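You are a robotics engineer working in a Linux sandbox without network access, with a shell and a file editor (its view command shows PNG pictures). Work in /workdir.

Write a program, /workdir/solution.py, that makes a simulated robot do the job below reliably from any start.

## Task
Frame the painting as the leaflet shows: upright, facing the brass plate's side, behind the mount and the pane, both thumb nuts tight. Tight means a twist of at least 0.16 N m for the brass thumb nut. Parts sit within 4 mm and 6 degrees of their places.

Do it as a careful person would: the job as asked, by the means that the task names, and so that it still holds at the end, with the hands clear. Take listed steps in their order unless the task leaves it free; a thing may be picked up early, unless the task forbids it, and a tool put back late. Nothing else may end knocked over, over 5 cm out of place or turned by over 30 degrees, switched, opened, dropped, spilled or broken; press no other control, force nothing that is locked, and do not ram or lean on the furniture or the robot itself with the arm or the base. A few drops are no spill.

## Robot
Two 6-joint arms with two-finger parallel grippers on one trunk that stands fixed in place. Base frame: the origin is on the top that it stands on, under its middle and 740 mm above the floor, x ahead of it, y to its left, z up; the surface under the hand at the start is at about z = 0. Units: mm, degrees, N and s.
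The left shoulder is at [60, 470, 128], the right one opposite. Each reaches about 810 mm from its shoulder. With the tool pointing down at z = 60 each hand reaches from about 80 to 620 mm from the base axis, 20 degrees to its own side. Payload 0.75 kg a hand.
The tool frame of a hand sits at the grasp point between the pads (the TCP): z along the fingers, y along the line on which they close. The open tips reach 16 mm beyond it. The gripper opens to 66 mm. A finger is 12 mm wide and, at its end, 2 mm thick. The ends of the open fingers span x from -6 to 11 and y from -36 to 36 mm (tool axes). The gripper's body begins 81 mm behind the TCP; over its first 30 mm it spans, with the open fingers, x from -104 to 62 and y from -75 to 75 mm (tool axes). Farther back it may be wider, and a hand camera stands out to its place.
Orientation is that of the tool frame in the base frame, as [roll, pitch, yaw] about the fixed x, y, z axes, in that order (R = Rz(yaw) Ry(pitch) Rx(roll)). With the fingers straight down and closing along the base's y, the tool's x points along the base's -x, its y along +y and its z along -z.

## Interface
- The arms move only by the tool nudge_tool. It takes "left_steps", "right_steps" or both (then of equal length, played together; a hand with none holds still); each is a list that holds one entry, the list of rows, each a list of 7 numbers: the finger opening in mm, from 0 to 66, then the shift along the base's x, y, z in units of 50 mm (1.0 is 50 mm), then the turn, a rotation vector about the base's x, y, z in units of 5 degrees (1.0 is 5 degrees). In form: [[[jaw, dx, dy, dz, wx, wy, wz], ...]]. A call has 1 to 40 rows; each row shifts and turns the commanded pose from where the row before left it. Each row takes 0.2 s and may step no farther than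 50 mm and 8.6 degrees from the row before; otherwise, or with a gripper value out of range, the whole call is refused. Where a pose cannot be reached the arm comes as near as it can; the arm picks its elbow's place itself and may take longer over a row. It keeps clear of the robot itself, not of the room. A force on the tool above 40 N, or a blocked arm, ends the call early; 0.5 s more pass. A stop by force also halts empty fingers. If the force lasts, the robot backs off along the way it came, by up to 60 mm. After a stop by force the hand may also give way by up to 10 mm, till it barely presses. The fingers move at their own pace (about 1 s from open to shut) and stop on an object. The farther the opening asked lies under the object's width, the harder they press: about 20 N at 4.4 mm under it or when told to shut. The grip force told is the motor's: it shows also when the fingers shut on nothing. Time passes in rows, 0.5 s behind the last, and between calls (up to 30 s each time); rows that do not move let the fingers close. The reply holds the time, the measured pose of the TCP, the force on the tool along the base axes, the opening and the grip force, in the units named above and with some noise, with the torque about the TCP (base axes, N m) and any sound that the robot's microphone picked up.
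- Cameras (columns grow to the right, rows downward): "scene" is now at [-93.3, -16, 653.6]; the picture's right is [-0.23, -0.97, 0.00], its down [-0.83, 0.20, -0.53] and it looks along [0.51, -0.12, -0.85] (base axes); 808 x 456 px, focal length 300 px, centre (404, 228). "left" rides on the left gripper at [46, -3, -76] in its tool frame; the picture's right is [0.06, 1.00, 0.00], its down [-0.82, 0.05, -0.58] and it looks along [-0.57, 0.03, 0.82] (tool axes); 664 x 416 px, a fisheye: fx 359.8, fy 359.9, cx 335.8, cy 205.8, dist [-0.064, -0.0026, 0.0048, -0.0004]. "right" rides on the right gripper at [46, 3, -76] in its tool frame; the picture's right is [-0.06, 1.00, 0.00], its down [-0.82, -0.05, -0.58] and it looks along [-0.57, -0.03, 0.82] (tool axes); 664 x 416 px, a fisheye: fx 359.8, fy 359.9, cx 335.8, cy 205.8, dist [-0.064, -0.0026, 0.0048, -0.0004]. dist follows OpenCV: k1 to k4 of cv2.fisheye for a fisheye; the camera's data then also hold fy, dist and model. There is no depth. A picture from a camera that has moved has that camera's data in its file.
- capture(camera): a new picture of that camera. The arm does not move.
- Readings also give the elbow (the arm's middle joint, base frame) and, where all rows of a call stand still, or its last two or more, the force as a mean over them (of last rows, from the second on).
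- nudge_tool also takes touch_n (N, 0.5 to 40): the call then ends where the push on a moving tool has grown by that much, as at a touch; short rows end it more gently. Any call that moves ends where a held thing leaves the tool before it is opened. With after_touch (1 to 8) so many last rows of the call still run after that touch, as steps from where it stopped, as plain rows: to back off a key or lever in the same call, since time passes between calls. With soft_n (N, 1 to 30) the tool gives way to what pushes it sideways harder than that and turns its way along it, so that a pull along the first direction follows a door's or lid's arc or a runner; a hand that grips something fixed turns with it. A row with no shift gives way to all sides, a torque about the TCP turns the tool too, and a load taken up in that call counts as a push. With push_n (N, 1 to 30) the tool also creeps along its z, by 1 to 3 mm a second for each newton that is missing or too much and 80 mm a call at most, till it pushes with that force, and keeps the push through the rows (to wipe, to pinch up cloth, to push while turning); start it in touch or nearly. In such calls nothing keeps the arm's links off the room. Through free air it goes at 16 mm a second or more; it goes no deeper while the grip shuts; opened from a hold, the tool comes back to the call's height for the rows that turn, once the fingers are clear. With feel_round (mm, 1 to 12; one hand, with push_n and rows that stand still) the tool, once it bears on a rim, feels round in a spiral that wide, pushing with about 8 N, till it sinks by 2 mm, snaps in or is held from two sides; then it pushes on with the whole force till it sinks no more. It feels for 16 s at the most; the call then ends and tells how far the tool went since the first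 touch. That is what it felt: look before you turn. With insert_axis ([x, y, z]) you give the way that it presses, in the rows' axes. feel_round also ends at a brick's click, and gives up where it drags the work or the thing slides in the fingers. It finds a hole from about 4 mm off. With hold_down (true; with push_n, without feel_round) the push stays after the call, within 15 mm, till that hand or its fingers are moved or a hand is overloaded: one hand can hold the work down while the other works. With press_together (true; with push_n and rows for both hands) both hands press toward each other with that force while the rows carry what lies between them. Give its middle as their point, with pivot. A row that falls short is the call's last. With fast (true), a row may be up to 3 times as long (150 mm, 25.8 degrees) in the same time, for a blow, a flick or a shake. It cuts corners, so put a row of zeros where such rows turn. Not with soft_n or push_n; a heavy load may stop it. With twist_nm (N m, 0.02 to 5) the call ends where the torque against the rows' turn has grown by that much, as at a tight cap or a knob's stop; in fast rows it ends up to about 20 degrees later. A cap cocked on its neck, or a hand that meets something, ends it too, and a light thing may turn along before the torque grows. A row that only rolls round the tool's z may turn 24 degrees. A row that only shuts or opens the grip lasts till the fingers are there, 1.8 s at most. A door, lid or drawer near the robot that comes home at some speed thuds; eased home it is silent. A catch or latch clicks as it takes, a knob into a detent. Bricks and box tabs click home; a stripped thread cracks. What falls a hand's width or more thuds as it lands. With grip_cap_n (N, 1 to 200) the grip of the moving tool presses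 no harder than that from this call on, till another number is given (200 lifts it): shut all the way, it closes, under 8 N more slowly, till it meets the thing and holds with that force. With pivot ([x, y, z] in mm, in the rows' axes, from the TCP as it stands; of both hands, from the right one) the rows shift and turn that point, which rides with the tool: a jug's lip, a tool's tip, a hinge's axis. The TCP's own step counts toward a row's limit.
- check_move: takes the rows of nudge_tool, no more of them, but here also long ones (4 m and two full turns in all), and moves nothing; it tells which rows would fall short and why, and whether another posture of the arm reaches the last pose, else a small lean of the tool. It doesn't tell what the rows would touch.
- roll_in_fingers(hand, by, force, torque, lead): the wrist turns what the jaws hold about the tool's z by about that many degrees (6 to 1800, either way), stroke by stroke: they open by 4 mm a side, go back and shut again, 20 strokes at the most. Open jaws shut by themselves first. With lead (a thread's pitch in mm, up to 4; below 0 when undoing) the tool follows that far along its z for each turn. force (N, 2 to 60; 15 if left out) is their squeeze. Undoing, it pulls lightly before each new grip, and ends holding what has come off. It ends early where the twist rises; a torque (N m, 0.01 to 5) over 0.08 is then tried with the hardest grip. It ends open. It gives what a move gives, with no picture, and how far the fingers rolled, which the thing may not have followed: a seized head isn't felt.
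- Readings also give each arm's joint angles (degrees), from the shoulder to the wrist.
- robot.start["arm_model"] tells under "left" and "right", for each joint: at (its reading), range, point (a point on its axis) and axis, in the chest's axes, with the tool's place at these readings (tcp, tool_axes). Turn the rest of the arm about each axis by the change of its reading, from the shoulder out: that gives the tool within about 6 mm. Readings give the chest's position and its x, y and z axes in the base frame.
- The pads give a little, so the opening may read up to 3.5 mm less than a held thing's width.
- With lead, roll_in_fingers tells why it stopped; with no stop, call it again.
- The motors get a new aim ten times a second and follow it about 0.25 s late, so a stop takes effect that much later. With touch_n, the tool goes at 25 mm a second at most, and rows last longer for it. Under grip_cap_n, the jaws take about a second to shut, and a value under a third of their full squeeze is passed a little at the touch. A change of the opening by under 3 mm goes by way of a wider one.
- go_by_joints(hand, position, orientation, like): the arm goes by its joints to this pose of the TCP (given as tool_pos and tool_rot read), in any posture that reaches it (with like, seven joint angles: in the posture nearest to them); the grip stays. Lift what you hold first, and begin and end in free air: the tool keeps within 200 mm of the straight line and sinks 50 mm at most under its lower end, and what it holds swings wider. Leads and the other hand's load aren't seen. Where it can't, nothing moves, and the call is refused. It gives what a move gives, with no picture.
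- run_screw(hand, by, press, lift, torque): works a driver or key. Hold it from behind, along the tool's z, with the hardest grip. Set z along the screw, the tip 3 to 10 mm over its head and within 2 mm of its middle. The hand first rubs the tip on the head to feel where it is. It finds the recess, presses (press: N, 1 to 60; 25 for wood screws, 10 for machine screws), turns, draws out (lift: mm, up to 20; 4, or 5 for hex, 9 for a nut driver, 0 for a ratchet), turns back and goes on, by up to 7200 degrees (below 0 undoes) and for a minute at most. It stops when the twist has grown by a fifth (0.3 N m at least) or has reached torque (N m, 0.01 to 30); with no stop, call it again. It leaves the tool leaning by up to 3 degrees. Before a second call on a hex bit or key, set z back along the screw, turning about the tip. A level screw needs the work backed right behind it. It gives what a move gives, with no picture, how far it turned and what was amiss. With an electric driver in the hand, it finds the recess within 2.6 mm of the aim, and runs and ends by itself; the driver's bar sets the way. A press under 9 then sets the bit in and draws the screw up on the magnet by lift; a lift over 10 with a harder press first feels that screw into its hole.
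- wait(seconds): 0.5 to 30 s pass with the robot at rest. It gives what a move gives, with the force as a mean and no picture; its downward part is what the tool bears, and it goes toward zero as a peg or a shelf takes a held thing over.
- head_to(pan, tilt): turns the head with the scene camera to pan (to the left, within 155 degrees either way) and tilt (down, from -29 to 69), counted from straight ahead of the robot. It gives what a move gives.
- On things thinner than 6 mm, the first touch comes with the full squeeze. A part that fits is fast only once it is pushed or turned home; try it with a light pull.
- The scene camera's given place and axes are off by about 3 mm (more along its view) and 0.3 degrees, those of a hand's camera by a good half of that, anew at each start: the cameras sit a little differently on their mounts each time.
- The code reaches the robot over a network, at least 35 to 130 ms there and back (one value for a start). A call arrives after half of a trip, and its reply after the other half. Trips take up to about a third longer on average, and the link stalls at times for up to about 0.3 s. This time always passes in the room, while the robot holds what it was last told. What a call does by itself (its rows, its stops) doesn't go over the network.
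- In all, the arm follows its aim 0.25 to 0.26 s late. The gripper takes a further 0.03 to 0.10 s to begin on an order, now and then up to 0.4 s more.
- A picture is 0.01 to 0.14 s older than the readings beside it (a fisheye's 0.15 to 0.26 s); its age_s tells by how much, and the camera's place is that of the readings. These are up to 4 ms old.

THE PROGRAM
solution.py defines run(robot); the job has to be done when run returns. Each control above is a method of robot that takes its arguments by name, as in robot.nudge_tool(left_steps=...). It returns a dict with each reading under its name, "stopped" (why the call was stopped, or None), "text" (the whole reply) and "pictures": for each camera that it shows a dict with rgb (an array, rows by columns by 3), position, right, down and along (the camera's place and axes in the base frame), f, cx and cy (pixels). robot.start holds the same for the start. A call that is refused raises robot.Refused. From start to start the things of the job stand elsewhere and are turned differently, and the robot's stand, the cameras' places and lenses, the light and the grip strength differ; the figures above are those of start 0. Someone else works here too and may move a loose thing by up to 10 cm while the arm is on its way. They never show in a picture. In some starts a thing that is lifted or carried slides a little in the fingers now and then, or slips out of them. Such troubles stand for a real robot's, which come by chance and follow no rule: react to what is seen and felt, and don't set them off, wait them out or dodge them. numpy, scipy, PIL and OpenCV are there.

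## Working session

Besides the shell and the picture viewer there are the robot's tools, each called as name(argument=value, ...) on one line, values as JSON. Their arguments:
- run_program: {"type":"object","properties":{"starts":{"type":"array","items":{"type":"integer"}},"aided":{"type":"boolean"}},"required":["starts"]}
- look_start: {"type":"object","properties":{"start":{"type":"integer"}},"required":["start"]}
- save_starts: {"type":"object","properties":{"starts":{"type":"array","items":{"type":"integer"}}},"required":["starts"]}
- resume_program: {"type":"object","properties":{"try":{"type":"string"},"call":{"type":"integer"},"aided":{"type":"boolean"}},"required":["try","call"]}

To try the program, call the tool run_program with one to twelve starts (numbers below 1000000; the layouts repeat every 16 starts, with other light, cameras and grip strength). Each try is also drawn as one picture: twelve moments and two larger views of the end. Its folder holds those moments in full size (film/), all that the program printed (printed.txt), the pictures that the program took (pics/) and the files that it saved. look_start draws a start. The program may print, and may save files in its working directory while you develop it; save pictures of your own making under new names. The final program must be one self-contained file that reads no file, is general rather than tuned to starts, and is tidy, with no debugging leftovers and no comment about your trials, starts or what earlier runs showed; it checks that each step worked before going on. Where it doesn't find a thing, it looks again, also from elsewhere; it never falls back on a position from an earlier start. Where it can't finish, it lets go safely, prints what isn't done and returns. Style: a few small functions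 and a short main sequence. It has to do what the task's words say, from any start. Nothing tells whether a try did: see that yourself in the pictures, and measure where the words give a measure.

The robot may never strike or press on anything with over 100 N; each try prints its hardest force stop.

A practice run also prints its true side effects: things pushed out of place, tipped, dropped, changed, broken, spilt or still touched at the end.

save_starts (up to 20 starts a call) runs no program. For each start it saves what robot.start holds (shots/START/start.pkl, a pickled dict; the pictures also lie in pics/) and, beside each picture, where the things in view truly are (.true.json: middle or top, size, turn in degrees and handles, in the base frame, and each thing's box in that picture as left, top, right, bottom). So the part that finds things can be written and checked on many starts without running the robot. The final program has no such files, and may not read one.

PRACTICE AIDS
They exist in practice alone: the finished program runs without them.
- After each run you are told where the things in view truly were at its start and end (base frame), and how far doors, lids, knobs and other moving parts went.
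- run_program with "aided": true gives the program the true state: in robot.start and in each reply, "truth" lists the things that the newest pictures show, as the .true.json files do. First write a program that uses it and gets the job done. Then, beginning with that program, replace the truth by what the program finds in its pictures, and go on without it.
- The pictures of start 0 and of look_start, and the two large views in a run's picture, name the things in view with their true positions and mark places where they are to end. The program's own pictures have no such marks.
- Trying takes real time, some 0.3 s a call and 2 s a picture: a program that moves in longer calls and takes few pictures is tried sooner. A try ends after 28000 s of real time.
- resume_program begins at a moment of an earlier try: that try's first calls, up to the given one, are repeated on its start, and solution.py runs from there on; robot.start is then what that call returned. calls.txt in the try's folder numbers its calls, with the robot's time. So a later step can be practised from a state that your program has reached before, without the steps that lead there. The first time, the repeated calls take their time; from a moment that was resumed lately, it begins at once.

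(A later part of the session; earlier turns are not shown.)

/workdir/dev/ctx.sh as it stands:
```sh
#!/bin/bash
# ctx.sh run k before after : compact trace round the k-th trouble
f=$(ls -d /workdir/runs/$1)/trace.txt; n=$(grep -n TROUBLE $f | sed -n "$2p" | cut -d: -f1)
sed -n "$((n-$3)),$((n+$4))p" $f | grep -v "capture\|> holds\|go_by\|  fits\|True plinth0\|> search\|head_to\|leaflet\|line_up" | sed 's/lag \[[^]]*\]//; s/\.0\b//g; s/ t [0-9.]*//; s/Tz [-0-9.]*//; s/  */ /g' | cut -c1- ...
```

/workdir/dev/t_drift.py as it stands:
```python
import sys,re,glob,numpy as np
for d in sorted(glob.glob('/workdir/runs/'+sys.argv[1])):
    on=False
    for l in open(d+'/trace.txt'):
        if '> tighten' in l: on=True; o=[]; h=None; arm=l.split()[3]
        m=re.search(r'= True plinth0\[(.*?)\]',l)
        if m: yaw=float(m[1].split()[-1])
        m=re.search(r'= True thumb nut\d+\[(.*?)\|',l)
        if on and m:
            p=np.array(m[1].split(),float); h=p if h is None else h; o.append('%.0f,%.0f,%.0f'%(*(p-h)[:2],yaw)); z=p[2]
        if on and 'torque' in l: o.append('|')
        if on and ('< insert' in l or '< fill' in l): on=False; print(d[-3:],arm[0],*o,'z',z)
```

```bash
cd /workdir && python3 dev/t_enter.py '030_*' | tail -12; python3 dev/t_drift.py '030_*' | tail -14; grep -n -i "trouble" runs/030_start243/trace.txt | cut -c1-200; dev/ctx.sh 030_start243 3 14 6 | cut -c1-220
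```

```text
('sheet', 'left') 46 first ok 0.78 later 8/10 shift ok [ 0.1 -0.2] [0.6 0.7] miss [0.1 1. ] y<0: 3/10
('side', 'left') 11 first ok 0.90 later 1/1 shift ok [ 0.8 -1.4] [0.6 0.6] miss [ 0.2 -1.5] y<0: 1/1
('side', 'right') 16 first ok 0.86 later 2/2 shift ok [0.7 1.2] [0.6 0.7] miss [1.2 1.6] y<0: 0/2
('thumb nut', 'left') 18 first ok 0.94 later 1/2 shift ok [ 0.4 -1.5] [0.5 0.5] miss [ 1.1 -1.8] y<0: 2/2
('thumb nut', 'right') 9 first ok 0.88 later 1/1 shift ok [0.6 1. ] [0.3 0.5] miss [0.6 2.1] y<0: 0/1
('top rail', 'left') 1 first ok 1.00 later 0/0 shift ok [-0.5 -1. ] [0. 0.] miss  y<0: 0/0
('top rail', 'right') 11 first ok 0.91 later 0/0 shift ok [0.2 1.1] [0.6 0.7] miss [-0.2  1.6] y<0: 0/1
030_start240 pane +0+8 -0+6 -0+1k
030_start241 pane +0+1 -1+1 -2+0k
243 r 0,0,0 0,0,0 1,0,0 0,-0,0 0,-0,0 0,-0,0 0,0,0 0,-0,0 | 0,-0,0 | 0,-0,0 | 0,-0,0 z 155.1
243 l 0,0,0 -0,0,0 -0,-1,0 -0,-0,0 -1,-0,0 -1,-0,0 -1,-0,0 -1,-0,0 -1,-0,0 | 1,-0,0 | 2,-0,0 | 2,-0,0 z 155.5
244 l 0,0,-0 -0,-0,-0 0,-0,-0 -0,-1,-0 -0,-2,-0 -0,-2,-0 -4,-5,-0 -6,-5,-0 | -6,-5,-0 | -6,-5,-0 | -6,-5,-0 z 155.9
244 l 0,0,-0 0,-0,-0 -1,0,-0 -2,1,-0 -4,2,-0 -4,2,-0 -5,2,-0 -5,2,-0 | -5,2,-0 | -5,2,-0 | -5,3,-0 z 155.5
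245 l 0,0,0 0,-0,0 0,-0,0 -1,-0,0 -3,-1,0 -2,-1,0 2,-2,0 0,-2,0 | 3,-4,0 | 3,-4,0 | 3,-4,0 z 155.6
245 l 0,0,0 0,0,0 -0,0,0 -0,-0,0 -0,0,0 -0,0,0 -0,0,0 0,0,0 | 0,0,0 | 0,0,0 | 0,0,0 z 155.4
246 r 0,0,-0 -3,-4,-0 0,-4,-0 2,-4,-0 6,-6,-0 2,-8,-0 -0,-11,-0 -2,-15,-0 | 1,-17,-0 | 1,-17,-0 | 0,-17,-0 z 155.2
246 l 0,0,-0 1,-0,-0 0,-0,-0 0,-0,-0 1,-0,-0 -0,-0,-0 -0,-0,-0 -0,-0,-0 | -1,-0,-0 | -1,-0,-0 | -1,-0,-0 z 155.9
247 l 0,0,0 0,-0,0 -1,-1,0 -2,-1,0 1,-2,0 -4,-6,0 -4,-6,0 -6,-6,0 | -6,-7,0 | -6,-7,0 | -6,-7,0 z 155.4
247 l 0,0,0 -0,-1,0 -0,-0,0 -0,-0,0 -0,-0,0 -2,0,0 -2,-0,0 -2,-0,0 | 2,-0,0 | 2,-0,0 | 2,0,0 z 155.3
248 r 0,0,0 0,-0,0 0,-0,0 0,-0,0 0,-0,0 0,0,0 0,0,0 0,-0,0 | 0,-0,0 | 0,-0,0 | -0,-0,0 z 155.5
248 l 0,0,0 -1,0,0 -1,0,0 -1,0,0 -1,0,0 -1,0,0 -1,0,0 -1,0,0 | -1,-0,0 | -1,-0,0 | -1,-0,0 z 155.7
249 r 0,0,-0 10,1,-0 10,0,-0 10,0,-0 10,0,-0 10,0,-0 10,0,-0 8,-0,-0 | 8,0,-0 | 8,-0,-0 | 8,-0,-0 z 155.1
249 l 0,0,-0 0,-0,-0 -0,-0,-0 -0,-0,-0 -0,-0,-0 -1,0,-0 -1,0,-0 -1,-0,-0 | -1,0,-0 | -1,0,-0 | -1,0,-0 z 155.8
719:265 TROUBLE the thumb nut is not where it was
771:286 TROUBLE the right hand does not get to the thumb nut
775:286 TROUBLE go_by_joints was refused: it found no way there; nothing moved
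277 move r 3 [126.3 -322 38 | 179.8 0 -143.2] w 48.10 
278 move r 3 [126.4 -322.5 37.9 | 179.8 0 -143.2] w 48.10 
279 move r 3 [126.3 -322.7 37.7 | 179.8 -0.1 -143.2] w 48.10 
280 move r 3 [126.2 -323 37.5 | 179.8 -0.1 -143.3] w 48.10 
281 move r 3 [126.1 -323.1 37.4 | 179.8 -0.1 -143.3] w 48.10 
282 move r 3 [126.3 -323 37.2 | 179.9 -0.1 -143.3] w 48.10 
283 move r 3 [126.2 -323.1 37.1 | 179.9 -0.2 -143.3] w 48.10 
284 move r 3 [126.2 -323.2 37 | 179.9 -0.2 -143.3] w 48.10 
285 move r 3 [126.1 -323.3 36.9 | 179.9 -0.2 -143.3] w 48.10 
286 move r 3 [126.1 -323.5 36.8 | 179.9 -0.2 -143.3] w 48.10 
286 TROUBLE the right hand does not get to the thumb nut
286 > fill right thumb nut
286 > free_hands right thumb nut
286 < free_hands None
287 move r 22 [259.2 -487.6 320.9 | 179.7 -0.4 174.6] w 48.10 
```

```bash
cd /workdir && sed -n 719,860p runs/030_start243/trace.txt | grep -v "^[0-9]* move\|fit \|  see" | cut -c1-190 | head -90; cat src/c_robot.py
```

```text
265 TROUBLE the thumb nut is not where it was
265 > fill  right thumb nut
265 > free_hands  right thumb nut
265 < free_hands None
266   move r 19 t 531.40 [259.8 -488.5 302.3 | -179.8 -0.1 175.3] lag [ 0.04  1.01  0.92 -0.14 -0.21 -0.28] w 65.90 Tz -0.01 
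267 head_to {'pan': 0, 'tilt': 55} None 
268 capture scene
268     fits h0:0.92 h1:0.76
268    = True leaflet1[431.4 -234.2 1.5 | -0.2 0.1 1.3] mid [ 527.9 -231.9   17.7] TRUE [525.0, -235.0, 133.0] -89 0 Q h.76 h.77
268    confirm True leaflet 0.95
268     fits h10:0.80
268    = True thumb nut10[189.1 -395.8 -0.1 | -0.0 -0.0 2.1] mid [ 189.1 -395.8   10.4] TRUE [191.0, -397.0, 11.0] 104 0 Q h.80 h.80
268    confirm True thumb nut 0.94
268 > search   thumb nut9
268 < search q0.83 thumb nut9[123.9 -323.7 -0.0 | -0.0 -0.0 0.5]
268 > look_at_fallen  thumb nut9[123.9 -323.7 -0.0 | -0.0 -0.0 0.5]
269   move r 29 t 540.70 [230.7 -404.5 135.6 | 179.9 24.4 -38.8] lag [ 0.11 -0.07 -0.16 -0.35 -0.06  0.54] w 65.90 Tz 0.02 
270 capture right
270    = False top rail6[277.8 2.7 135.2 | 0.1 0.1 -179.8] mid [277.8   2.7 145.7] TRUE [280.0, 0.0, 146.0] -90 0 Q r.00 r.00
270     fits r0:0.73
270 > search   thumb nut9[123.9 -323.7 -0.0 | -0.0 -0.0 0.5] ([123.9 -323.7 0.0 | 0.0 0.0 66.4] [119.7 -333.3 11.8 | -66.4 90.0 0.0] [122.4 -334.1 11.8 | -81.4 90.0 0.0] [125.1 -334.2 11.8 |
270 < search q0.79 thumb nut9[125.6 -325.1 -0.1 | -0.0 -0.0 68.3]
271   move r 29 t 549.90 [260.7 -487.5 302.3 | 179.9 -0.1 175.3] lag [ 0.09  1.18  0.82  0.15 -0.2  -0.37] w 65.90 Tz -0.07 
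271 < look_at_fallen None thumb nut9[125.6 -325.1 -0.1 | -0.0 -0.0 68.3]
271 > choose  right thumb nut
271 < choose (4.23 right grip[3.0 -1.8 18.0 | 180.0 0.0 150.0] 2)
271 > choose  right thumb nut
271 < choose (8.32 right grip[1.8 3.0 18.0 | -180.0 0.0 -120.0] 2)
271 > pick  right thumb nut9[125.6 -325.1 -0.1 | -0.0 -0.0 68.3] grip[3.0 -1.8 18.0 | 180.0 0.0 150.0] 35
272   move r 20 t 560.50 [128.2 -322.9 72.8 | -179.8 -0.4 -141.5] lag [-0.02  1.07 -0.19  0.06  0.41 -0.17] w 65.90 Tz -0.01 
273 capture right
273    = False top rail6[277.8 2.7 135.2 | 0.1 0.1 -179.8] mid [277.8   2.7 145.7] TRUE [280.0, 0.0, 146.0] -90 0 Q r.00 r.00
273     fits r0:0.70
273 > search   thumb nut9[125.6 -325.1 -0.1 | -0.0 -0.0 68.3] ([125.6 -325.1 0.0 | 0.0 0.0 68.3] [121.7 -334.9 11.8 | -68.3 90.0 0.0] [124.3 -335.5 11.8 | -83.3 90.0 0.0] [127.1 -335.5 11.8 
273 < search q0.64 thumb nut9[123.8 -325.1 -0.1 | -0.0 -0.0 66.2]
274   move r 5 t 564.30 [126.8 -321.5 53.1 | 179.9 0.2 -143.6] lag [ 0.08 -0.06 -0.2  -0.04  0.21 -0.19] w 48.10 Tz -0.09 
275 capture right
275    = False top rail6[277.8 2.7 135.2 | 0.1 0.1 -179.8] mid [277.8   2.7 145.7] TRUE [280.0, 0.0, 146.0] -90 0 Q r.00 r.00
275     fits r0:0.72
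275    = True thumb nut9[123.8 -325.1 -0.2 | -0.0 -0.0 67.1] mid [ 123.8 -325.1   10.3] TRUE [126.0, -325.0, 11.0] -97 0 Q r.65 r.68
275    confirm True thumb nut 0.94
276   move r 8 t 566.00 [126.4 -321.7 38.3 | 179.8 0.1 -143.2] lag [ 0.18 -4.07 -2.08  0.11  6.09  0.37] w 48.10 Tz -0.02  right hand out of reach, approached as far as the arm can: row 4 (r
277   move r 3 t 567.30 [126.3 -322.0 38.0 | 179.8 0.0 -143.2] lag [ 0.11 -4.26 -2.17  0.29  6.4   0.26] w 48.10 Tz -0.03 
278   move r 3 t 568.50 [126.4 -322.5 37.9 | 179.8 0.0 -143.2] lag [ 0.02 -4.35 -2.08  0.29  6.41  0.18] w 48.10 Tz -0.03 
279   move r 3 t 569.70 [126.3 -322.7 37.7 | 179.8 -0.1 -143.2] lag [-0.23 -4.28 -2.07  0.34  6.43  0.09] w 48.10 Tz -0.01 
280   move r 3 t 570.90 [126.2 -323.0 37.5 | 179.8 -0.1 -143.3] lag [-0.24 -4.3  -2.01  0.34  6.38  0.19] w 48.10 Tz 0.02 
281   move r 3 t 572.10 [126.1 -323.1 37.4 | 179.8 -0.1 -143.3] lag [-0.22 -4.32 -1.98  0.35  6.36  0.2 ] w 48.10 Tz -0.00 
282   move r 3 t 573.30 [126.3 -323.0 37.2 | 179.9 -0.1 -143.3] lag [-0.17 -4.22 -2.    0.23  6.32  0.31] w 48.10 Tz 0.02 
283   move r 3 t 574.60 [126.2 -323.1 37.1 | 179.9 -0.2 -143.3] lag [-0.21 -4.16 -2.01  0.28  6.37  0.24] w 48.10 Tz 0.01 
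284   move r 3 t 575.80 [126.2 -323.2 37.0 | 179.9 -0.2 -143.3] lag [-0.23 -4.16 -1.99  0.29  6.35  0.22] w 48.10 Tz -0.02 
285   move r 3 t 577.00 [126.1 -323.3 36.9 | 179.9 -0.2 -143.3] lag [-0.21 -4.17 -1.95  0.29  6.33  0.23] w 48.10 Tz -0.03 
286   move r 3 t 578.20 [126.1 -323.5 36.8 | 179.9 -0.2 -143.3] lag [-0.23 -4.18 -1.93  0.29  6.3   0.21] w 48.10 Tz 0.02 
286 TROUBLE the right hand does not get to the thumb nut
286 > fill  right thumb nut
286 > free_hands  right thumb nut
286 < free_hands None
286 TROUBLE go_by_joints was refused: it found no way there; nothing moved
287   move r 22 t 583.40 [259.2 -487.6 320.9 | 179.7 -0.4 174.6] lag [-0.27  2.08 -3.56  0.43  3.49  0.21] w 48.10 Tz 0.05 
288 go_by_joints {'hand': 'right', 'position': [257.9085617168221, -480.8197745193967, 309.9540703765443], 'orientation': [175.07198384220945, 1.3552211109619456, 179.33904030981404], 'like'
289 head_to {'pan': 0, 'tilt': 55} None 
290 capture scene
290     fits h0:0.92 h1:0.77
290    = True leaflet1[431.2 -234.2 1.5 | -0.2 0.1 1.3] mid [ 527.7 -231.9   17.8] TRUE [525.0, -235.0, 133.0] -89 0 Q h.77 h.77
290    confirm True leaflet 0.95
290     fits h9:0.79
290    = True thumb nut9[123.9 -325.0 -0.3 | 0.0 -0.0 65.9] mid [ 123.9 -325.    10.2] TRUE [126.0, -325.0, 11.0] -97 0 Q h.79 h.84
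290    confirm True thumb nut 0.94
290     fits h10:0.80
290    = True thumb nut10[189.1 -396.1 -0.1 | -0.0 -0.0 2.2] mid [ 189.1 -396.1   10.4] TRUE [191.0, -397.0, 11.0] 104 0 Q h.80 h.80
290    confirm True thumb nut 0.94
290 > choose  right thumb nut
290 < choose (4.72 right grip[3.5 0.0 18.0 | 180.0 0.0 180.0] 3)
290 > choose  right thumb nut
290 < choose (8.60 right grip[1.8 3.0 18.0 | -180.0 0.0 -120.0] 2)
290 > pick  right thumb nut9[123.9 -325.0 -0.3 | 0.0 -0.0 65.9] grip[3.5 0.0 18.0 | 180.0 0.0 180.0] 35
291   move r 20 t 596.40 [126.7 -321.4 72.8 | -179.8 -0.1 -114.0] lag [-0.27  0.96 -0.19 -0.1   0.15 -0.09] w 65.90 Tz -0.02 
292 capture right
292    = False top rail6[277.7 2.6 135.3 | 0.1 0.1 -179.8] mid [277.7   2.6 145.8] TRUE [280.0, 0.0, 146.0] -90 0 Q r.00 r.00
292     fits r0:0.74
292 > search   thumb nut9[123.9 -324.9 -0.3 | 0.0 -0.0 65.9] ([123.9 -324.9 0.0 | 0.0 0.0 65.9] [119.6 -334.5 11.8 | -65.9 90.0 0.0] [122.2 -335.3 11.8 | -80.9 90.0 0.0] [125.0 -335.4 11.8 |
292 < search q0.62 thumb nut9[124.0 -325.3 -0.1 | -0.0 -0.0 64.0]
293   move r 5 t 600.40 [125.7 -321.7 53.2 | -179.9 0.3 -115.6] lag [ 0.   -0.37 -0.04 -0.16  0.27 -0.39] w 48.10 Tz -0.04 
294 capture right
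294    = False top rail6[277.7 2.6 135.3 | 0.1 0.1 -179.8] mid [277.7   2.7 145.8] TRUE [280.0, 0.0, 146.0] -90 0 Q r.00 r.00
294     fits r0:0.71
294    = True thumb nut9[123.9 -325.2 -0.3 | -0.0 -0.0 64.7] mid [ 123.9 -325.2   10.2] TRUE [126.0, -325.0, 11.0] -97 0 Q r.71 r.70
294    confirm True thumb nut 0.99
295   move r 8 t 603.00 [125.5 -321.3 19.9 | 179.7 0.0 -115.2] lag [-0.28 -0.1  -0.26  0.35  0.45 -0.56] w 48.10 Tz 0.02 
296   move r 3 t 604.20 [125.1 -321.6 18.4 | -180.0 0.3 -115.2] lag [ 0.11 -0.31  0.01  0.03  0.08  0.05] w 48.10 Tz 0.03 
297   move r 3 t 605.80 [125.2 -321.5 18.3 | -180.0 0.4 -115.3] lag [ 0.03 -0.25  0.04  0.06 -0.03  0.07] w 23.00 Tz -0.06 
# ---------------------------------------------------------------- the robot

UPPER_ARM, FOREARM, HAND = np.array([59.55, 0, 300]), 300.0, 199.75
JOINT_LOW, JOINT_HIGH = np.array([-150, -95, 19, -110, 15, -167]), np.array([150, 64, 168, 110, 120, 167])
ARM_FOOT = [((-x, -y, -128), (x, y, top))
            for x, y, top in ((105, 50, -108), (50, 105, -108), (78, 78, -108), (55, 55, 20))]
HAND_BODY = [((-40, -75, -115), (33, 75, -81)), ((-104, -25, -135), (-35, 25, -81)),
             ((33, -13, -100), (62, 13, -70)), ((-35, -35, -230), (35, 35, -115))]
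TRUNK = [((-55, -55, 0), (55, 55, 15)), ((-70, -35, 15), (35, 35, 130)), ((-130, -40, 130), (0, 40, 400))]


def links(q):
    """The poses of the upper arm, the forearm and the tool, seen from the shoulder."""
    upper = turn("z", q[0]) @ turn("y", q[1])
    fore = upper @ shift(*UPPER_ARM) @ turn("y", q[2] - 90)
    wrist = fore @ shift(FOREARM) @ turn("x", q[3]) @ turn("y", q[4]) @ turn("x", q[5])
    return upper, fore, wrist @ turn("y", 90) @ shift(z=HAND)


def joints_for(tool):
    """The joint angles for a tool pose seen from the shoulder; beyond its reach the arm is straight."""
    x, y, z = apply(tool, (0, 0, -HAND))
    out, length = hypot(x, y), norm(UPPER_ARM)
    span = hypot(out, z)
    rise = atan2(z, out) + acos(np.clip((length ** 2 + span ** 2 - FOREARM ** 2) / (2 * length * span), -1, 1))
    waist, shoulder = degrees(atan2(y, x)), degrees(atan2(UPPER_ARM[2], UPPER_ARM[0]) - rise)
    pitch = -degrees(atan2(z - length * sin(rise), out - length * cos(rise)))
    W = turn("y", -pitch) @ turn("z", -waist) @ tool @ turn("y", -90)
    wrist = atan2(W[1, 0], -W[2, 0]), acos(np.clip(W[0, 0], -1, 1)), atan2(W[0, 1], W[0, 2])
    return np.array([waist, shoulder, pitch - shoulder + 90, *np.degrees(wrist)])


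def leeway(q):
    """How far the joints are from their limits."""
    return min((q - JOINT_LOW).min(), (JOINT_HIGH - q).min())


def hand_boxes(opening):
    finger = [(-4, 11, 0, 7, 6, 16.5), (-10, 14, 0, 13, -8, 6), (-15, 17, 2, 19, -22, -8),
              (-25, 22, 3, 42, -50, -22), (-35, 15, 5, 42, -81, -50)]
    boxes = [((x0, s * (opening / 2 + y0), z0), (x1, s * (opening / 2 + y1), z1))
             for x0, x1, y0, y1, z0, z1 in finger for s in (1, -1)]
    return boxes + HAND_BODY


class Link:
    """The robot and its latest readings."""

    def __init__(self, robot):
        self.robot, self.reading = robot, robot.start

    def call(self, control, **arguments):
        try:
            reply = getattr(self.robot, control)(**arguments)
        except self.robot.Refused as refusal:
            raise Trouble(f"{control} was refused: {refusal}") from refusal
        if "left_tool_pos" in reply:
            self.reading = reply
        return reply

    def picture(self, camera):
        return self.call("capture", camera=camera)["pictures"][camera]


class Head:
    """The scene camera."""

    def __init__(self, link, belief):
        self.link, self.belief = link, belief
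        self.part = belief.add([3, 3, 6, 0.3, 0.3, 0.3])
        self.given = np.eye(4)

    def eye(self):
        return self.given @ twist(self.belief.mean[self.part])

    def eye_parts(self):
        return self.part

    def view(self):
        picture = self.link.picture("scene")
        u, _, v = np.linalg.svd(np.transpose([picture[axis] for axis in ("right", "down", "along")]))
        self.given[:3] = np.c_[u @ v, picture["position"]]
        return View(picture, self)


class Arm:
    """An arm with its hand camera. Poses are true ones: the readings with their errors taken out."""

    def __init__(self, name, link, belief):
        self.name, self.link, self.belief = name, link, belief
        self.side = 1 if name == "left" else -1
        self.shoulder = shift(60, 470 * self.side, 128)
        self.camera = (shift(46.5, -2.75 * self.side, -76) @ turn("z", -90 - 3.45 * self.side)
                       @ turn("x", 35.1) @ turn("z", 180))
        self.offsets = belief.add([2, 1, 1, 4, 2, 4])
        self.sag = belief.add([0.4, 0.4])
        self.play = belief.add(np.zeros(6))
        self.foot = belief.add([3, 3, 3, 0.5, 0.5, 0.5])
        self.mount = belief.add([1.2, 1.2, 2.5, 0.3, 0.3, 0.3])
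        belief.update(self.pose, self.parts(), self.pose(), np.eye(6)[:3] / 8)
        self.command, self.jaw, self.in_step = self.at_ease(), self.opening(), False

    def opening(self):
        return self.link.reading[self.name + "_gripper_width"]

    def joints(self):
        roll, pitch, yaw = self.link.reading[self.name + "_tool_rot"]
        place = self.link.reading[self.name + "_tool_pos"] - self.shoulder[:3, 3]
        return joints_for(shift(*place) @ turn("z", yaw) @ turn("y", pitch) @ turn("x", roll))

    @staticmethod
    def load(q):
        """The weight on the shoulder and on the elbow, as shares of their usual ones."""
        forearm = sin(radians(q[1] + q[2]))
        return np.array([0.95 * sin(radians(q[1] + 11)) + 0.68 * forearm, forearm])

    def errors(self, q):
        mean = self.belief.mean
        return mean[self.offsets] + mean[self.play] + np.r_[0, mean[self.sag] * self.load(q), 0, 0, 0]

    def root(self):
        return self.shoulder @ twist(self.belief.mean[self.foot])

    def frames(self, q=None):
        q = self.joints() if q is None else q
        return self.root() @ np.array(links(q + self.errors(q)))

    def pose(self, q=None):
        return self.frames(q)[2]

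    def parts(self):
        return np.r_[self.offsets, self.sag, self.play, self.foot]

    def eye(self):
        return self.pose() @ self.lens()

    def lens(self):
        return self.camera @ twist(self.belief.mean[self.mount])

    def eye_parts(self):
        return np.r_[self.parts(), self.mount]

    def solve(self, pose):
        """The joint readings at which the tool has the pose."""
        q = joints_for(inverse(self.root()) @ pose)
        return q - self.errors(q - self.errors(q))

    def bulk(self, q=None, opening=None):
        upper, fore, tool = self.frames(q)
        return [(upper, [((-35, -40, 30), (35, 40, 330)), ((0, -40, 265), (90, 40, 335))]),
                (fore, [((0, -35, -30), (FOREARM, 35, 30))]),
                (tool, hand_boxes(self.opening() if opening is None else opening))]

    def view(self):
        view = View(self.link.picture(self.name), self)
        for side in (1, -1):
            view.cover(apply(inverse(self.lens()), finger_outline(self.opening(), side)))
        return view

    def bearing(self, point):
        return degrees(atan2(*(point - self.shoulder[:3, 3])[1::-1]))

    def viewpoint(self, target, distance, tilt, roll, swing=0):
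        """A tool pose from which the hand's camera sees the target between the fingers."""
        attitude = turn("z", self.bearing(target) + swing) @ turn("y", -tilt) @ DOWN @ turn("z", roll)
        return shift(*target) @ attitude @ shift(*-self.camera[:3, 3] - distance * turn("y", -25)[:3, 2])

    def lag(self, q, direction):
        """How far weight and friction leave each joint from its command after a turn in the direction."""
        shoulder, elbow = self.load(q)
        friction = np.array([0.1, 0.1 + 0.85 * max(shoulder, 0.2), 0.4, 0.09, 0.12, 0.1])
        return np.array([0, 1.15 * shoulder, 0.5 * elbow, 0, 0, 0]) - direction * friction

    def at_ease(self):
        """The command under which the arm stays where it is and presses on nothing."""
        return self.joints() - self.lag(self.joints(), 0)

    def rows_to(self, command, stride):
        """Rows that carry the command on along a straight line in joint space."""
        rough = [links(q)[2] for q in np.linspace(self.command, command, 9)]
        steps = np.array([untwist(inverse(a) @ b) for a, b in zip(rough, rough[1:])])
        count = 1 + int(8 * max(norm(steps[:, :3], axis=1).max() / stride, norm(steps[:, 3:], axis=1).max() / 7.5))
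        poses = [links(q)[2] for q in np.linspace(self.command, command, count + 1)]
        self.command = command
        return [np.r_[self.jaw, (b - a)[:3, 3] / 50, untwist(b @ inverse(a))[3:] / 5].tolist()
                for a, b in zip(poses, poses[1:])]

    def send(self, rows, **stops):
        """Play the rows and come to rest. Tells whether a stop on torque ended them."""
        rows = rows + [[float(self.jaw), 0, 0, 0, 0, 0, 0]] * 2
        for first in range(0, len(rows), 40):
            steps = {self.name + "_steps": [rows[first:first + 40]]}
            stopped = self.link.call("nudge_tool", **steps, **stops)["stopped"]
            if stopped:
                self.command, self.in_step = self.at_ease(), False
                if stops and "torque" in stopped:
                    return True
                raise Trouble(f"the {self.name} arm was {stopped}")
        return False

    def regain_step(self):
        """A stop or a pose out of reach changes the command; in free air, tell it to the robot outright again."""
        if self.in_step and abs(self.joints() - self.command)[[0, 3, 4]].max() < 1.5:
            return
        tool = self.shoulder @ links(self.command)[2]
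        with suppress(Trouble):  # refused here, it is done at the next chance
            self.link.call("go_by_joints", hand=self.name, position=tool[:3, 3].tolist(),
                           orientation=Rotation.from_matrix(tool[:3, :3]).as_euler("xyz", degrees=True).tolist(),
                           like=list(self.link.reading[self.name + "_joint angles"]))
            self.in_step = True

    def drive(self, way, stride=30):
        """Go through the joint angles, leading each joint by its lag."""
        rows, last = [], self.joints()
        for q in way:
            moving = abs(q - last) > 0.04
            rows += self.rows_to(np.where(moving, q - self.lag(q, np.sign(q - last)), self.command), stride)
            last = np.where(moving, q, last)
        self.belief.reset(self.play, np.full(6, 0.05))
        self.send(rows)

    def glide(self, pose, stride=6):
        """Go to the pose along a straight line."""
        start = self.pose()
        step = untwist(inverse(start) @ pose)
        count = 1 + int(max(norm(step[:3]) / stride, norm(step[3:]) / 5))
        way = [self.solve(start @ twist(step * k / count)) for k in range(count + 1)]
        if min(map(leeway, way)) < min(-4.5, leeway(way[0])) or abs(np.diff(way, axis=0)).max() > 20:
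            raise Trouble(f"the {self.name} arm does not reach")
        self.drive(way[1:], 3 * stride)

    def swung(self, q, drop):
        """The joints with the tool lowered by the shoulder alone, which hardly moves it sideways."""
        return q + (0, degrees(drop / norm(links(q)[2][:2, 3])), 0, 0, 0, 0)

    def miss(self, pose, points):
        """How far points of the tool are from their places at the pose; height counts little."""
        tool = self.pose()
        gaps = (apply(tool, points) - apply(pose, points)) * (1, 1, 0.35)
        return hypot(norm(gaps, axis=1).max(), 0.4 * norm(untwist(inverse(pose) @ tool)[3:]))

    def settle(self, pose, points, tolerance):
        """In free air, aim at the pose till the tool is there. What it misses by shows the command's drift."""
        goal = self.solve(pose)
        for tries in range(10):
            if self.miss(pose, points) < tolerance * max(1, 0.5 + tries / 8):
                return
            start = self.joints()
            wanted = abs(goal - start) > (0.04, 0.2, 0.25, 0.04, 0.04, 0.04)
            self.drive([np.where(wanted, goal, start)], 10)
            self.command = self.command + wanted * np.clip(self.joints() - goal, -0.6, 0.6) / (3.5 + tries / 2)

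    def roll(self, angle, pace, slide=(0, 0, 0), **stops):
        """Turn the tool about its own axis, by the pace a row. Tells whether a stop on torque ended it."""
        count, tool = int(abs(angle) / pace) + 1, links(self.command)[2]
        self.command = joints_for(shift(*slide) @ tool @ turn("z", angle))
        row = np.r_[self.jaw, np.divide(slide, 50 * count), tool[:3, 2] * angle / (5 * count)]
        return self.send([row.tolist()] * count, **stops)

    def set_jaw(self, opening):
        self.jaw = opening
        self.send([[float(opening), 0, 0, 0, 0, 0, 0]])
```

```bash
cd /workdir && cat src/a_shapes.py
```

```text
"""Assemble the box frame: sides, painting, mount, pane, top rail and two thumb nuts.

Models of the parts are fitted to the edges in the pictures. One Kalman filter holds the poses
of all things together with the errors of the arms and cameras. Lengths are mm, angles degrees.
"""
from collections import Counter
from contextlib import suppress
from copy import copy
from functools import cached_property, partial
from itertools import islice, product
from math import acos, atan2, cos, degrees, hypot, radians, sin
from operator import itemgetter

import cv2
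import numpy as np
from scipy.linalg import block_diag
from scipy.spatial.transform import Rotation
from scipy.special import expit

norm = np.linalg.norm
first_item = itemgetter(0)


class Trouble(Exception):
    """A step did not work out; it may be tried again."""


class Missing(Trouble):
    """A thing is nowhere to be seen, so that trying again is of no use."""


# ---------------------------------------------------------------- poses (4 x 4 matrices)

def shift(x=0.0, y=0.0, z=0.0):
    T = np.eye(4)
    T[:3, 3] = x, y, z
    return T


def turn(axis, angle):
    i, j = {"x": (1, 2), "y": (2, 0), "z": (0, 1)}[axis]
    T = np.eye(4)
    T[i, i] = T[j, j] = cos(radians(angle))
    T[j, i] = sin(radians(angle))
    T[i, j] = -T[j, i]
    return T


def inverse(T):
    U = np.eye(4)
    U[:3, :3] = T[:3, :3].T
    U[:3, 3] = -T[:3, 3] @ T[:3, :3]
    return U


def apply(T, points):
    return np.asarray(points, float) @ T[:3, :3].T + T[:3, 3]


def twist(x):
    """The pose for a shift and a rotation vector."""
    T = shift(*x[:3])
    T[:3, :3] = cv2.Rodrigues(np.radians(np.asarray(x[3:], float)))[0]
    return T


def untwist(T):
    return np.r_[T[:3, 3], Rotation.from_matrix(T[:3, :3]).as_rotvec(degrees=True)]


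def lean(T):
    """The angle between a pose's z axis and the vertical."""
    return degrees(acos(min(1.0, abs(T[2, 2]))))


def is_upright(T):
    return T[2, 2] > 0.7


def yaw_of(T):
    return degrees(atan2(T[1, 0], T[0, 0]))


def level(T):
    """The pose set upright on the table."""
    return shift(*T[:2, 3]) @ turn("z", yaw_of(T))


def grid(*axes):
    return np.array(list(product(*axes)), float)


def rings(profile, count):
    """Points round the z axis, one ring for each radius and height."""
    angles = np.arange(count) * 2 * np.pi / count
    return np.array([[(radius * cos(a), radius * sin(a), z) for a in angles] for radius, z in profile])


DOWN = turn("y", 180)


class Boxes:
    """A set of posed boxes, given as (pose, [(low corner, high corner), ...]) pairs."""

    def __init__(self, groups):
        items = [(T, np.array(box, float)) for T, boxes in groups for box in boxes]
        self.poses = np.array([T @ shift(*box.mean(0)) for T, box in items]).reshape(-1, 4, 4)
        self.half = np.array([abs(box[1] - box[0]) / 2 for _, box in items]).reshape(-1, 1, 3)

    def local(self, points):
        return (points - self.poses[:, None, :3, 3]) @ self.poses[:, :3, :3]

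    def distance(self, points):
        gap = np.maximum(abs(self.local(points)) - self.half, 0)
        return np.sqrt((gap * gap).sum(-1).min(initial=1e6))

    def hide(self, points, eye, margin):
        """Which of the points the boxes, grown by the margin, hide from the eye."""
        start = self.local(points)
        way = self.local(eye[None]) - start + 1e-9
        a, b = (-self.half - margin - start) / way, (self.half + margin - start) / way
        near, far = np.minimum(a, b).max(-1), np.maximum(a, b).min(-1)
        return ((near < far) & (far > 0) & (near < 1)).any(0)

    def lowest(self):
        return (self.poses[:, 2, 3] - (abs(self.poses[:, 2, :3]) * self.half[:, 0]).sum(1)).min()

    def lattices(self):
        steps = grid(*[np.linspace(-1, 1, 5)] * 3)
        return [apply(T, steps * half) for T, half in zip(self.poses, self.half)]


def skin(boxes, step):
    """Points on the faces of the boxes, at most a step apart."""
    found = []
    for low, high in boxes:
        points = grid(*(np.linspace(a, b, int(np.ceil(abs(b - a) / step)) + 1) for a, b in zip(low, high)))
        found.append(points[(np.isclose(points, low) | np.isclose(points, high)).any(1)])
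    return np.vstack(found)


# ---------------------------------------------------------------- the parts
# Each origin is at the part's foot. The frame's x runs from its brass plate to its back.

ROD_Y, ROD_TOP, SILL, BED = 86.5, 166.0, 34.0, 36.0
SIDE_HEIGHT, SHEET_HEIGHT, RAIL_HEIGHT, NUT_HEIGHT, LIP = 104.0, 102.0, 21.0, 21.0, 5.0
GROOVE_PITCH, SLOT_PITCH, SLOT_FLOOR = 9.4, 55.0, 14.0
PAD = np.array([3.5, 0, 9])  # the middle of the finger pads, in tool axes


class Shape:
    """What is known of a part: its bulk, its edges, its colours, how it can rest and where it can be gripped."""

    def __init__(self, boxes=(), hull=None, dark=True):
        self.boxes = list(boxes)
        self.hull = hull or self.boxes
        self.dark = dark
        self.edges = np.zeros((0, 4, 3))
        self.bars = np.zeros((0, 7))
        self.dome = None
        self.glass = False
        self.tints = []
        self.bores = []
        self.grips = []
        self.rests = [np.eye(4)]
        self.tips = np.zeros((1, 3))

    def line(self, a, b, count, face=(0, 0, 0), other_face=(0, 0, 0)):
        """An edge from a to b; the face vectors lead from it across the faces that meet there."""
        a, b = np.array(a, float), np.array(b, float)
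        along = (b - a) / norm(b - a)
        new = [(a + t * (b - a), along, face, other_face) for t in np.arange(1, count + 1) / (count + 1)]
        self.edges = np.vstack([self.edges, new])

    def outline(self, low, high, counts):
        """The twelve edges of a box."""
        box = np.array([low, high], float)
        for axis, i, j in product(range(3), (0, 1), (0, 1)):
            u, v = (axis + 1) % 3, (axis + 2) % 3
            ends, faces = box.copy(), np.zeros((2, 3))
            ends[:, u], ends[:, v] = box[i, u], box[j, v]
            faces[0, u], faces[1, v] = box[1 - i, u] - box[i, u], box[1 - j, v] - box[j, v]
            if counts[axis]:
                self.line(*ends, counts[axis], *faces)

    def circle(self, centre, radius, count):
        for angle in np.arange(count) * 360 / count:
            out, along = turn("z", angle)[:3, :2].T
            self.edges = np.vstack([self.edges, [(centre + radius * out, along, -radius * out, -radius * out)]])

    def bar(self, a, b, radius, count):
        along = np.subtract(b, a) / norm(np.subtract(b, a))
        self.bars = np.vstack([self.bars, [[*p, *along, radius] for p in np.linspace(a, b, count)]])

    def grip(self, point, width, opening, headings, tilts, cost=0.0, axes=np.eye(4)):
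        for heading, tilt in product(headings, sorted({s * tilt % 360 for tilt in tilts for s in (1, -1)})):
            pose = shift(*point) @ axes @ turn("z", heading) @ turn("y", -tilt) @ DOWN @ shift(*-PAD)
            self.grips.append(Grip(pose, width, opening, cost))

    def middle(self):
        return np.mean(self.hull[0], 0)

    def may_fall(self, *attitudes):
        """Besides upright it may rest in these attitudes; each rest has its middle over the origin."""
        points = self.skin if self.dome is None else self.dome
        poses = [T @ shift(*-self.middle()) for T in (np.eye(4), *attitudes)]
        self.rests = [shift(z=-apply(T, points)[:, 2].min()) @ T for T in poses]

    @property
    def flips(self):
        """Whether it may lie upside down, which shows only from close by."""
        return any(rest[2, 2] < -0.9 for rest in self.rests)

    def resting(self, pose):
        """The spot on the table and the rest that together come nearest to the pose."""
        rest = max(self.rests, key=lambda rest: rest[2, :3] @ pose[2, :3])
        return level(pose @ inverse(rest)), rest

    def headings(self, rest, step):
        """The turns about the vertical that make a difference in the rest."""
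        return [0] if self.dome is not None and lean(rest) < 45 else range(0, 360, step)

    def samples(self, eye, pixel):
        """The edge points as seen from the eye: place, direction and the two face vectors."""
        found = [self.edges]
        if len(self.bars):
            at, along = self.bars[:, :3], self.bars[:, 3:6]
            across = np.cross(along, at - eye)
            across /= norm(across, axis=1, keepdims=True)
            radius = self.bars[:, 6] * (abs(across[:, 0]) if self.glass else 1)
            across *= np.maximum(radius, 1.25 * pixel)[:, None]
            found += [np.stack([at + s * across, along, -2 * s * across, -2 * s * across], 1)[radius > 0.15 * pixel]
                      for s in (1, -1)]
        if self.dome is not None:
            found.append(self.silhouette(eye))
        return np.vstack(found)

    def silhouette(self, eye, count=36):
        """Evenly spaced edge points round the outline of a turned part."""
        sight, u, v = np.linalg.svd([self.dome.mean(0) - eye])[2]
        flat = (self.dome - eye) @ np.c_[u, v] / abs((self.dome - eye) @ sight)[:, None]
        loop = cv2.convexHull(np.float32(flat * 1000), returnPoints=False).ravel()
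        loop = np.r_[loop, loop[0]]
        way = np.r_[0, norm(np.diff(flat[loop], axis=0), axis=1).cumsum()]

        def along(values, lead):
            places = (np.arange(count) + lead) * way[-1] / count
            return np.transpose([np.interp(places, way, column) for column in values[loop].T])

        tangents = along(flat, 0.9) - along(flat, 0.1)
        tangents /= norm(tangents, axis=1, keepdims=True)
        inward = 10 * tangents @ [v, -u]
        return np.stack([along(self.dome, 0.5), tangents @ [u, v], inward, inward], 1)

    @cached_property
    def skin(self):
        return skin(self.hull, 14)


class Grip:
    """A pose of the tool in a part's frame, with the part's width there and the opening to come with."""

    def __init__(self, pose, width, opening, cost):
        self.pose, self.width, self.opening, self.cost = pose, width, opening, cost


TILTS = (0, 10, 20, 28, 36)


def plinth_shape():
    slate = (-42.9, -118, 0), (42.9, 118, 20)
    rods = [((-1.8, y - 1.8, SILL), (1.8, y + 1.8, ROD_TOP)) for y in (ROD_Y, -ROD_Y)]
    lips = [((s * 20, -99, SILL), (s * 22, 99, 38.8)) for s in (1, -1)]
    shape = Shape([slate, ((-22, -99, 20), (22, 99, SILL)), ((-13, -78, SILL), (13, 78, 38.5))] + lips + rods,
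                  [slate, ((-22, -99, 20), (22, 99, 39))] + rods)
    shape.outline(*slate, (10, 20, 2))
    for s in (1, -1):
        shape.line((s * 22, -99, 20), (s * 22, 99, 20), 16, (s * 21, 0, 0), (0, 0, 19))
        shape.line((s * 22, -99, 38.8), (s * 22, 99, 38.8), 16)
        shape.line((-18, s * 99, 20), (18, s * 99, 20), 5, (0, s * 19, 0), (0, 0, 14))
        shape.line((-18, s * 99, SILL), (18, s * 99, SILL), 5)
        shape.bar((0, s * ROD_Y, 42), (0, s * ROD_Y, 162), 2.55, 14)
    shape.tints = [("slate", grid((-38, 0, 38), (-112, 112), [20])), ("slate", grid([-35], (-70, 0, 70), [20])),
                   ("walnut", grid((-15, 15), (-93, -50, 0, 50, 93), [35])), ("brass", grid([-43], (-15, 0, 15), [10]))]
    shape.dark = False
    return shape


def side_shape():
    top = SIDE_HEIGHT
    ribs = [(-17, -11.6), (-7.2, -2.2), (2.2, 7.2), (11.6, 17)]
    shape = Shape([((-8.5, -17, 0), (8.5, 17, top))] + [((-16.5, a, 0), (-8.5, b, top - 3)) for a, b in ribs]
                  + [((-16.5, s * 14, 0), (-8.5, s * 17, top)) for s in (1, -1)],
                  [((-16.5, -17, 0), (8.5, 17, top))])
    for z, along in ((0, (0, 0, top)), (top, (0, 0, -top))):
        shape.line((8.5, -17, z), (8.5, 17, z), 9, (-17, 0, 0), along)
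        shape.circle(np.array([0, 0, z]), 3.9, 10)
        for s in (1, -1):
            shape.line((-16.5, s * 17, z), (8.5, s * 17, z), 7, (0, -s * 34, 0), along)
            shape.line((-16.5, s * 14, z), (-16.5, s * 17, z), 1, (25, 0, 0), along)
            shape.line((-16.5, s * 3.7, z), (-16.5, s * 5.7, z), 1, (25, 0, 0), along)
        for y in (-GROOVE_PITCH, 0, GROOVE_PITCH):
            shape.line((-8.5, y - 2, z), (-8.5, y + 2, z), 1, (17, 0, 0), along)
    for s in (1, -1):
        shape.line((8.5, s * 17, 0), (8.5, s * 17, top), 12, (-25, 0, 0), (0, -s * 34, 0))
        shape.line((-16.5, s * 17, 0), (-16.5, s * 17, top), 12, (25, 0, 0), (0, -s * 34, 0))
        for y, rib in ((2.2, 5), (7.2, -5), (11.6, 5.4)):
            shape.line((-16.5, s * y, 0), (-16.5, s * y, top), 4, (0, s * rib, 0), (0, -s * rib, 0))
    shape.tints = [("walnut", grid((-14, -4, 6), (-14, 0, 14), (3, 27, 52, 77, 101)))]
    shape.grip((-3, 0, top - 19), 34, 58, (0, 180), TILTS)
    shape.grip((-4, 0, top - 19), 25, 50, (90, 270), (0, 15), cost=4)
    for width, headings in ((34, (0, 180)), (25, (90, 270))):
        shape.grip((-4, 0, top - 32), width, width + 24, headings, (55, 65, 75, 90), cost=2)
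        for z in (20, top / 2, top - 20):
            shape.grip((-4, 0, z), width, width + 12, headings, (90, 110), cost=3)
    shape.bores = [(shift(z=top), 3.9)]
    shape.may_fall(*(turn(axis, angle) for axis in "xy" for angle in (90, -90)))
    return shape


def sheet_shape(kind):
    top = SHEET_HEIGHT
    plate = (-1.5, -76, 0), (1.5, 76, top)
    shape = Shape([plate] if kind == "painting" else [], [plate], dark=False)
    if kind == "pane":
        shape.glass = shape.dark = True
        for s, z in ((1, 0), (-1, top)):
            shape.bar((0, -72, z), (0, 72, z), 1.5, 13)
            shape.bar((0, s * 76, 5), (0, s * 76, top - 5), 1.5, 7)
            for y in (-76.5, 76.5):
                shape.line((-1, y, z), (1, y, z), 3, (0, -y, 0), (0, -y, 0))
        shape.tints = [("glass", grid([0], np.linspace(-72, 72, 9), [top - 1]))]
    else:
        shape.outline(*plate, (1, 18, 13))
    if kind == "mount":
        shape.outline((-1.5, -55, 18), (1.5, 55, top - 18), (0, 9, 6))
        shape.boxes = [((-1.5, s * 55, 0), (1.5, s * 76, top)) for s in (1, -1)]
        shape.boxes += [((-1.5, -76, z), (1.5, 76, z + 18)) for z in (0, top - 18)]
        shape.tints = [("cream", np.vstack([grid([0], (-70, -35, 0, 35, 70), [94]), grid([0], (-68, 68), (50, 72))]))]
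    if kind == "painting":
        shape.tints = [("brass", grid([-1.5], (-70, -35, 0, 35, 70), [36]))]
    shape.grip((0, 0, top - 10), 3, 24, (90, 270), TILTS)
    shape.tips = grid([0], (-73, 73), [0])
    return shape


def rail_shape():
    top = RAIL_HEIGHT
    lips = [((s * 20, -99, 0), (s * 22, 99, LIP + 1)) for s in (1, -1)]
    shape = Shape([((-22, -99, LIP), (22, 99, top))] + lips, [((-22, -99, 0), (22, 99, top))])
    for s in (1, -1):
        shape.line((s * 22, -99, top), (s * 22, 99, top), 24, (-s * 44, 0, 0), (0, 0, -top))
        shape.line((s * 22, -99, 0), (s * 22, 99, 0), 18, (-s * 44, 0, 0), (0, 0, top))
        shape.line((-22, s * 99, top), (22, s * 99, top), 9, (0, -s * 99, 0), (0, 0, LIP - top))
        shape.line((-18, s * 99, LIP), (18, s * 99, LIP), 6, (0, -s * 99, 0), (0, 0, top - LIP))
        for t, z in ((1, top), (-1, LIP)):
            shape.circle(np.array([0, s * ROD_Y, z]), 3.5, 8)
            shape.line((s * 22, t * 99, 0), (s * 22, t * 99, top), 3, (-s * 44, 0, 0), (0, -t * 99, 0))
            shape.line((s * 20, t * 99, 0), (s * 22, t * 99, 0), 1, (0, 0, top), (0, -t * 99, 0))
    shape.tints = [("walnut", grid((-19, 0, 19), np.linspace(-96, 96, 7), (3, 19)))]
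    shape.grip((0, 0, 12.5), 44, 66, (90, 270), TILTS)
    shape.grip((0, 0, 10.5), 44, 66, (90, 270), (144, 152, 165, 180), cost=2)
    shape.grip((-13, 0, top / 2), top, 46, (90, 270), (0, 20, 36), cost=2, axes=turn("y", -90))
    shape.tips = grid([0], (-ROD_Y, ROD_Y), [LIP])
    shape.may_fall(turn("x", 90), turn("y", 90), DOWN)
    return shape


def nut_shape():
    shape = Shape([((-6, -6, 3), (6, 6, 17)), ((-11, -11, 0), (11, 11, 1))],
                  [((-12, -12, 0), (12, 12, NUT_HEIGHT))], dark=False)
    shape.circle(np.zeros(3), 3.7, 14)
    shape.circle(np.zeros(3), 9.6, 18)
    shape.dome = np.vstack(rings([(9.7, 0), (11.8, 5.3), (11.8, 15.4), (8.8, 19.5), (5, NUT_HEIGHT)], 48))
    shape.tints = [("brass", np.vstack([grid((-6, 6), (-6, 6), (6, 14)), grid([0], (-8, 8), [10])]))]
    shape.grip((0, 0, 9), 24, 48, range(0, 360, 30), (0, 20, 160, 180))
    shape.grip((0, 0, 10), 24, 48, (0, 180), (38, 52, 70, 90, 110, 128, 142), cost=2)
    shape.bores = [(DOWN, 3.7)]
    shape.may_fall(turn("y", 90), turn("y", 125), DOWN)
    return shape


def block_shape():
    box = (-75, -50, 0), (75, 50, 30)
    shape = Shape([box], dark=False)
    shape.outline(*box, (12, 10, 2))
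    return shape


def leaflet_shape():
    def on_page(heights, ys):
        return grid(heights, ys) @ np.array([(143, 0, 265), (0, 1, 0)])

    shape = Shape([], [((18 * k, -210, 0), (193, 210, 33 * (k + 1))) for k in range(8)], dark=False)
    shape.skin = on_page(np.linspace(0, 1, 11), range(-210, 211, 30))
    corners = on_page((0.003, 1), (-210, 210))
    for a, b in ((0, 1), (1, 3), (3, 2), (2, 0)):
        shape.line(corners[a], corners[b], 20)
    shape.tints = [("walnut", on_page((0.13, 0.19), range(-140, -50, 20))),
                   ("paper", on_page((0.03, 0.3, 0.6, 0.9), (-204, 204))), ("paper", on_page([0.97], (-100, 0)))]
    return shape


def finger_outline(opening, side):
    """A finger's outline as its hand's camera sees it, in tool axes."""
    points = [(24, 62, -36), (24, 17, -33), (17.6, 21.8, -29.4), (8.4, 2.7, 16), (9.2, 0.1, 16.6), (-1.4, 0, 16.3),
              (-15.5, 3.9, -22.9), (-24.6, 6.4, -47.6), (-33, 8.5, -72), (-10, 62, -72)]
    return (np.array(points) + (0, opening / 2, 0)) * (1, side, 1)


def fingers_shape(opening):
    shape = Shape(dark=False)
    for side, (k, count) in product((1, -1), ((2, 14), (4, 5), (5, 10), (6, 8))):
        shape.line(*finger_outline(opening, side)[k:k + 2], count)
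    return shape


def joined(parts):
    """One shape out of (pose, shape) pairs."""
    whole = Shape(dark=False)
    for T, shape in parts:
        offset = T[:3, 3]
        whole.boxes += [np.array(box) + offset for box in shape.boxes]
        whole.edges = np.vstack([whole.edges, shape.edges + np.vstack([offset, np.zeros((3, 3))])])
        whole.bars = np.vstack([whole.bars, shape.bars + np.r_[offset, np.zeros(4)]])
        whole.tints += [(tint, points + offset) for tint, points in shape.tints]
    return whole
```

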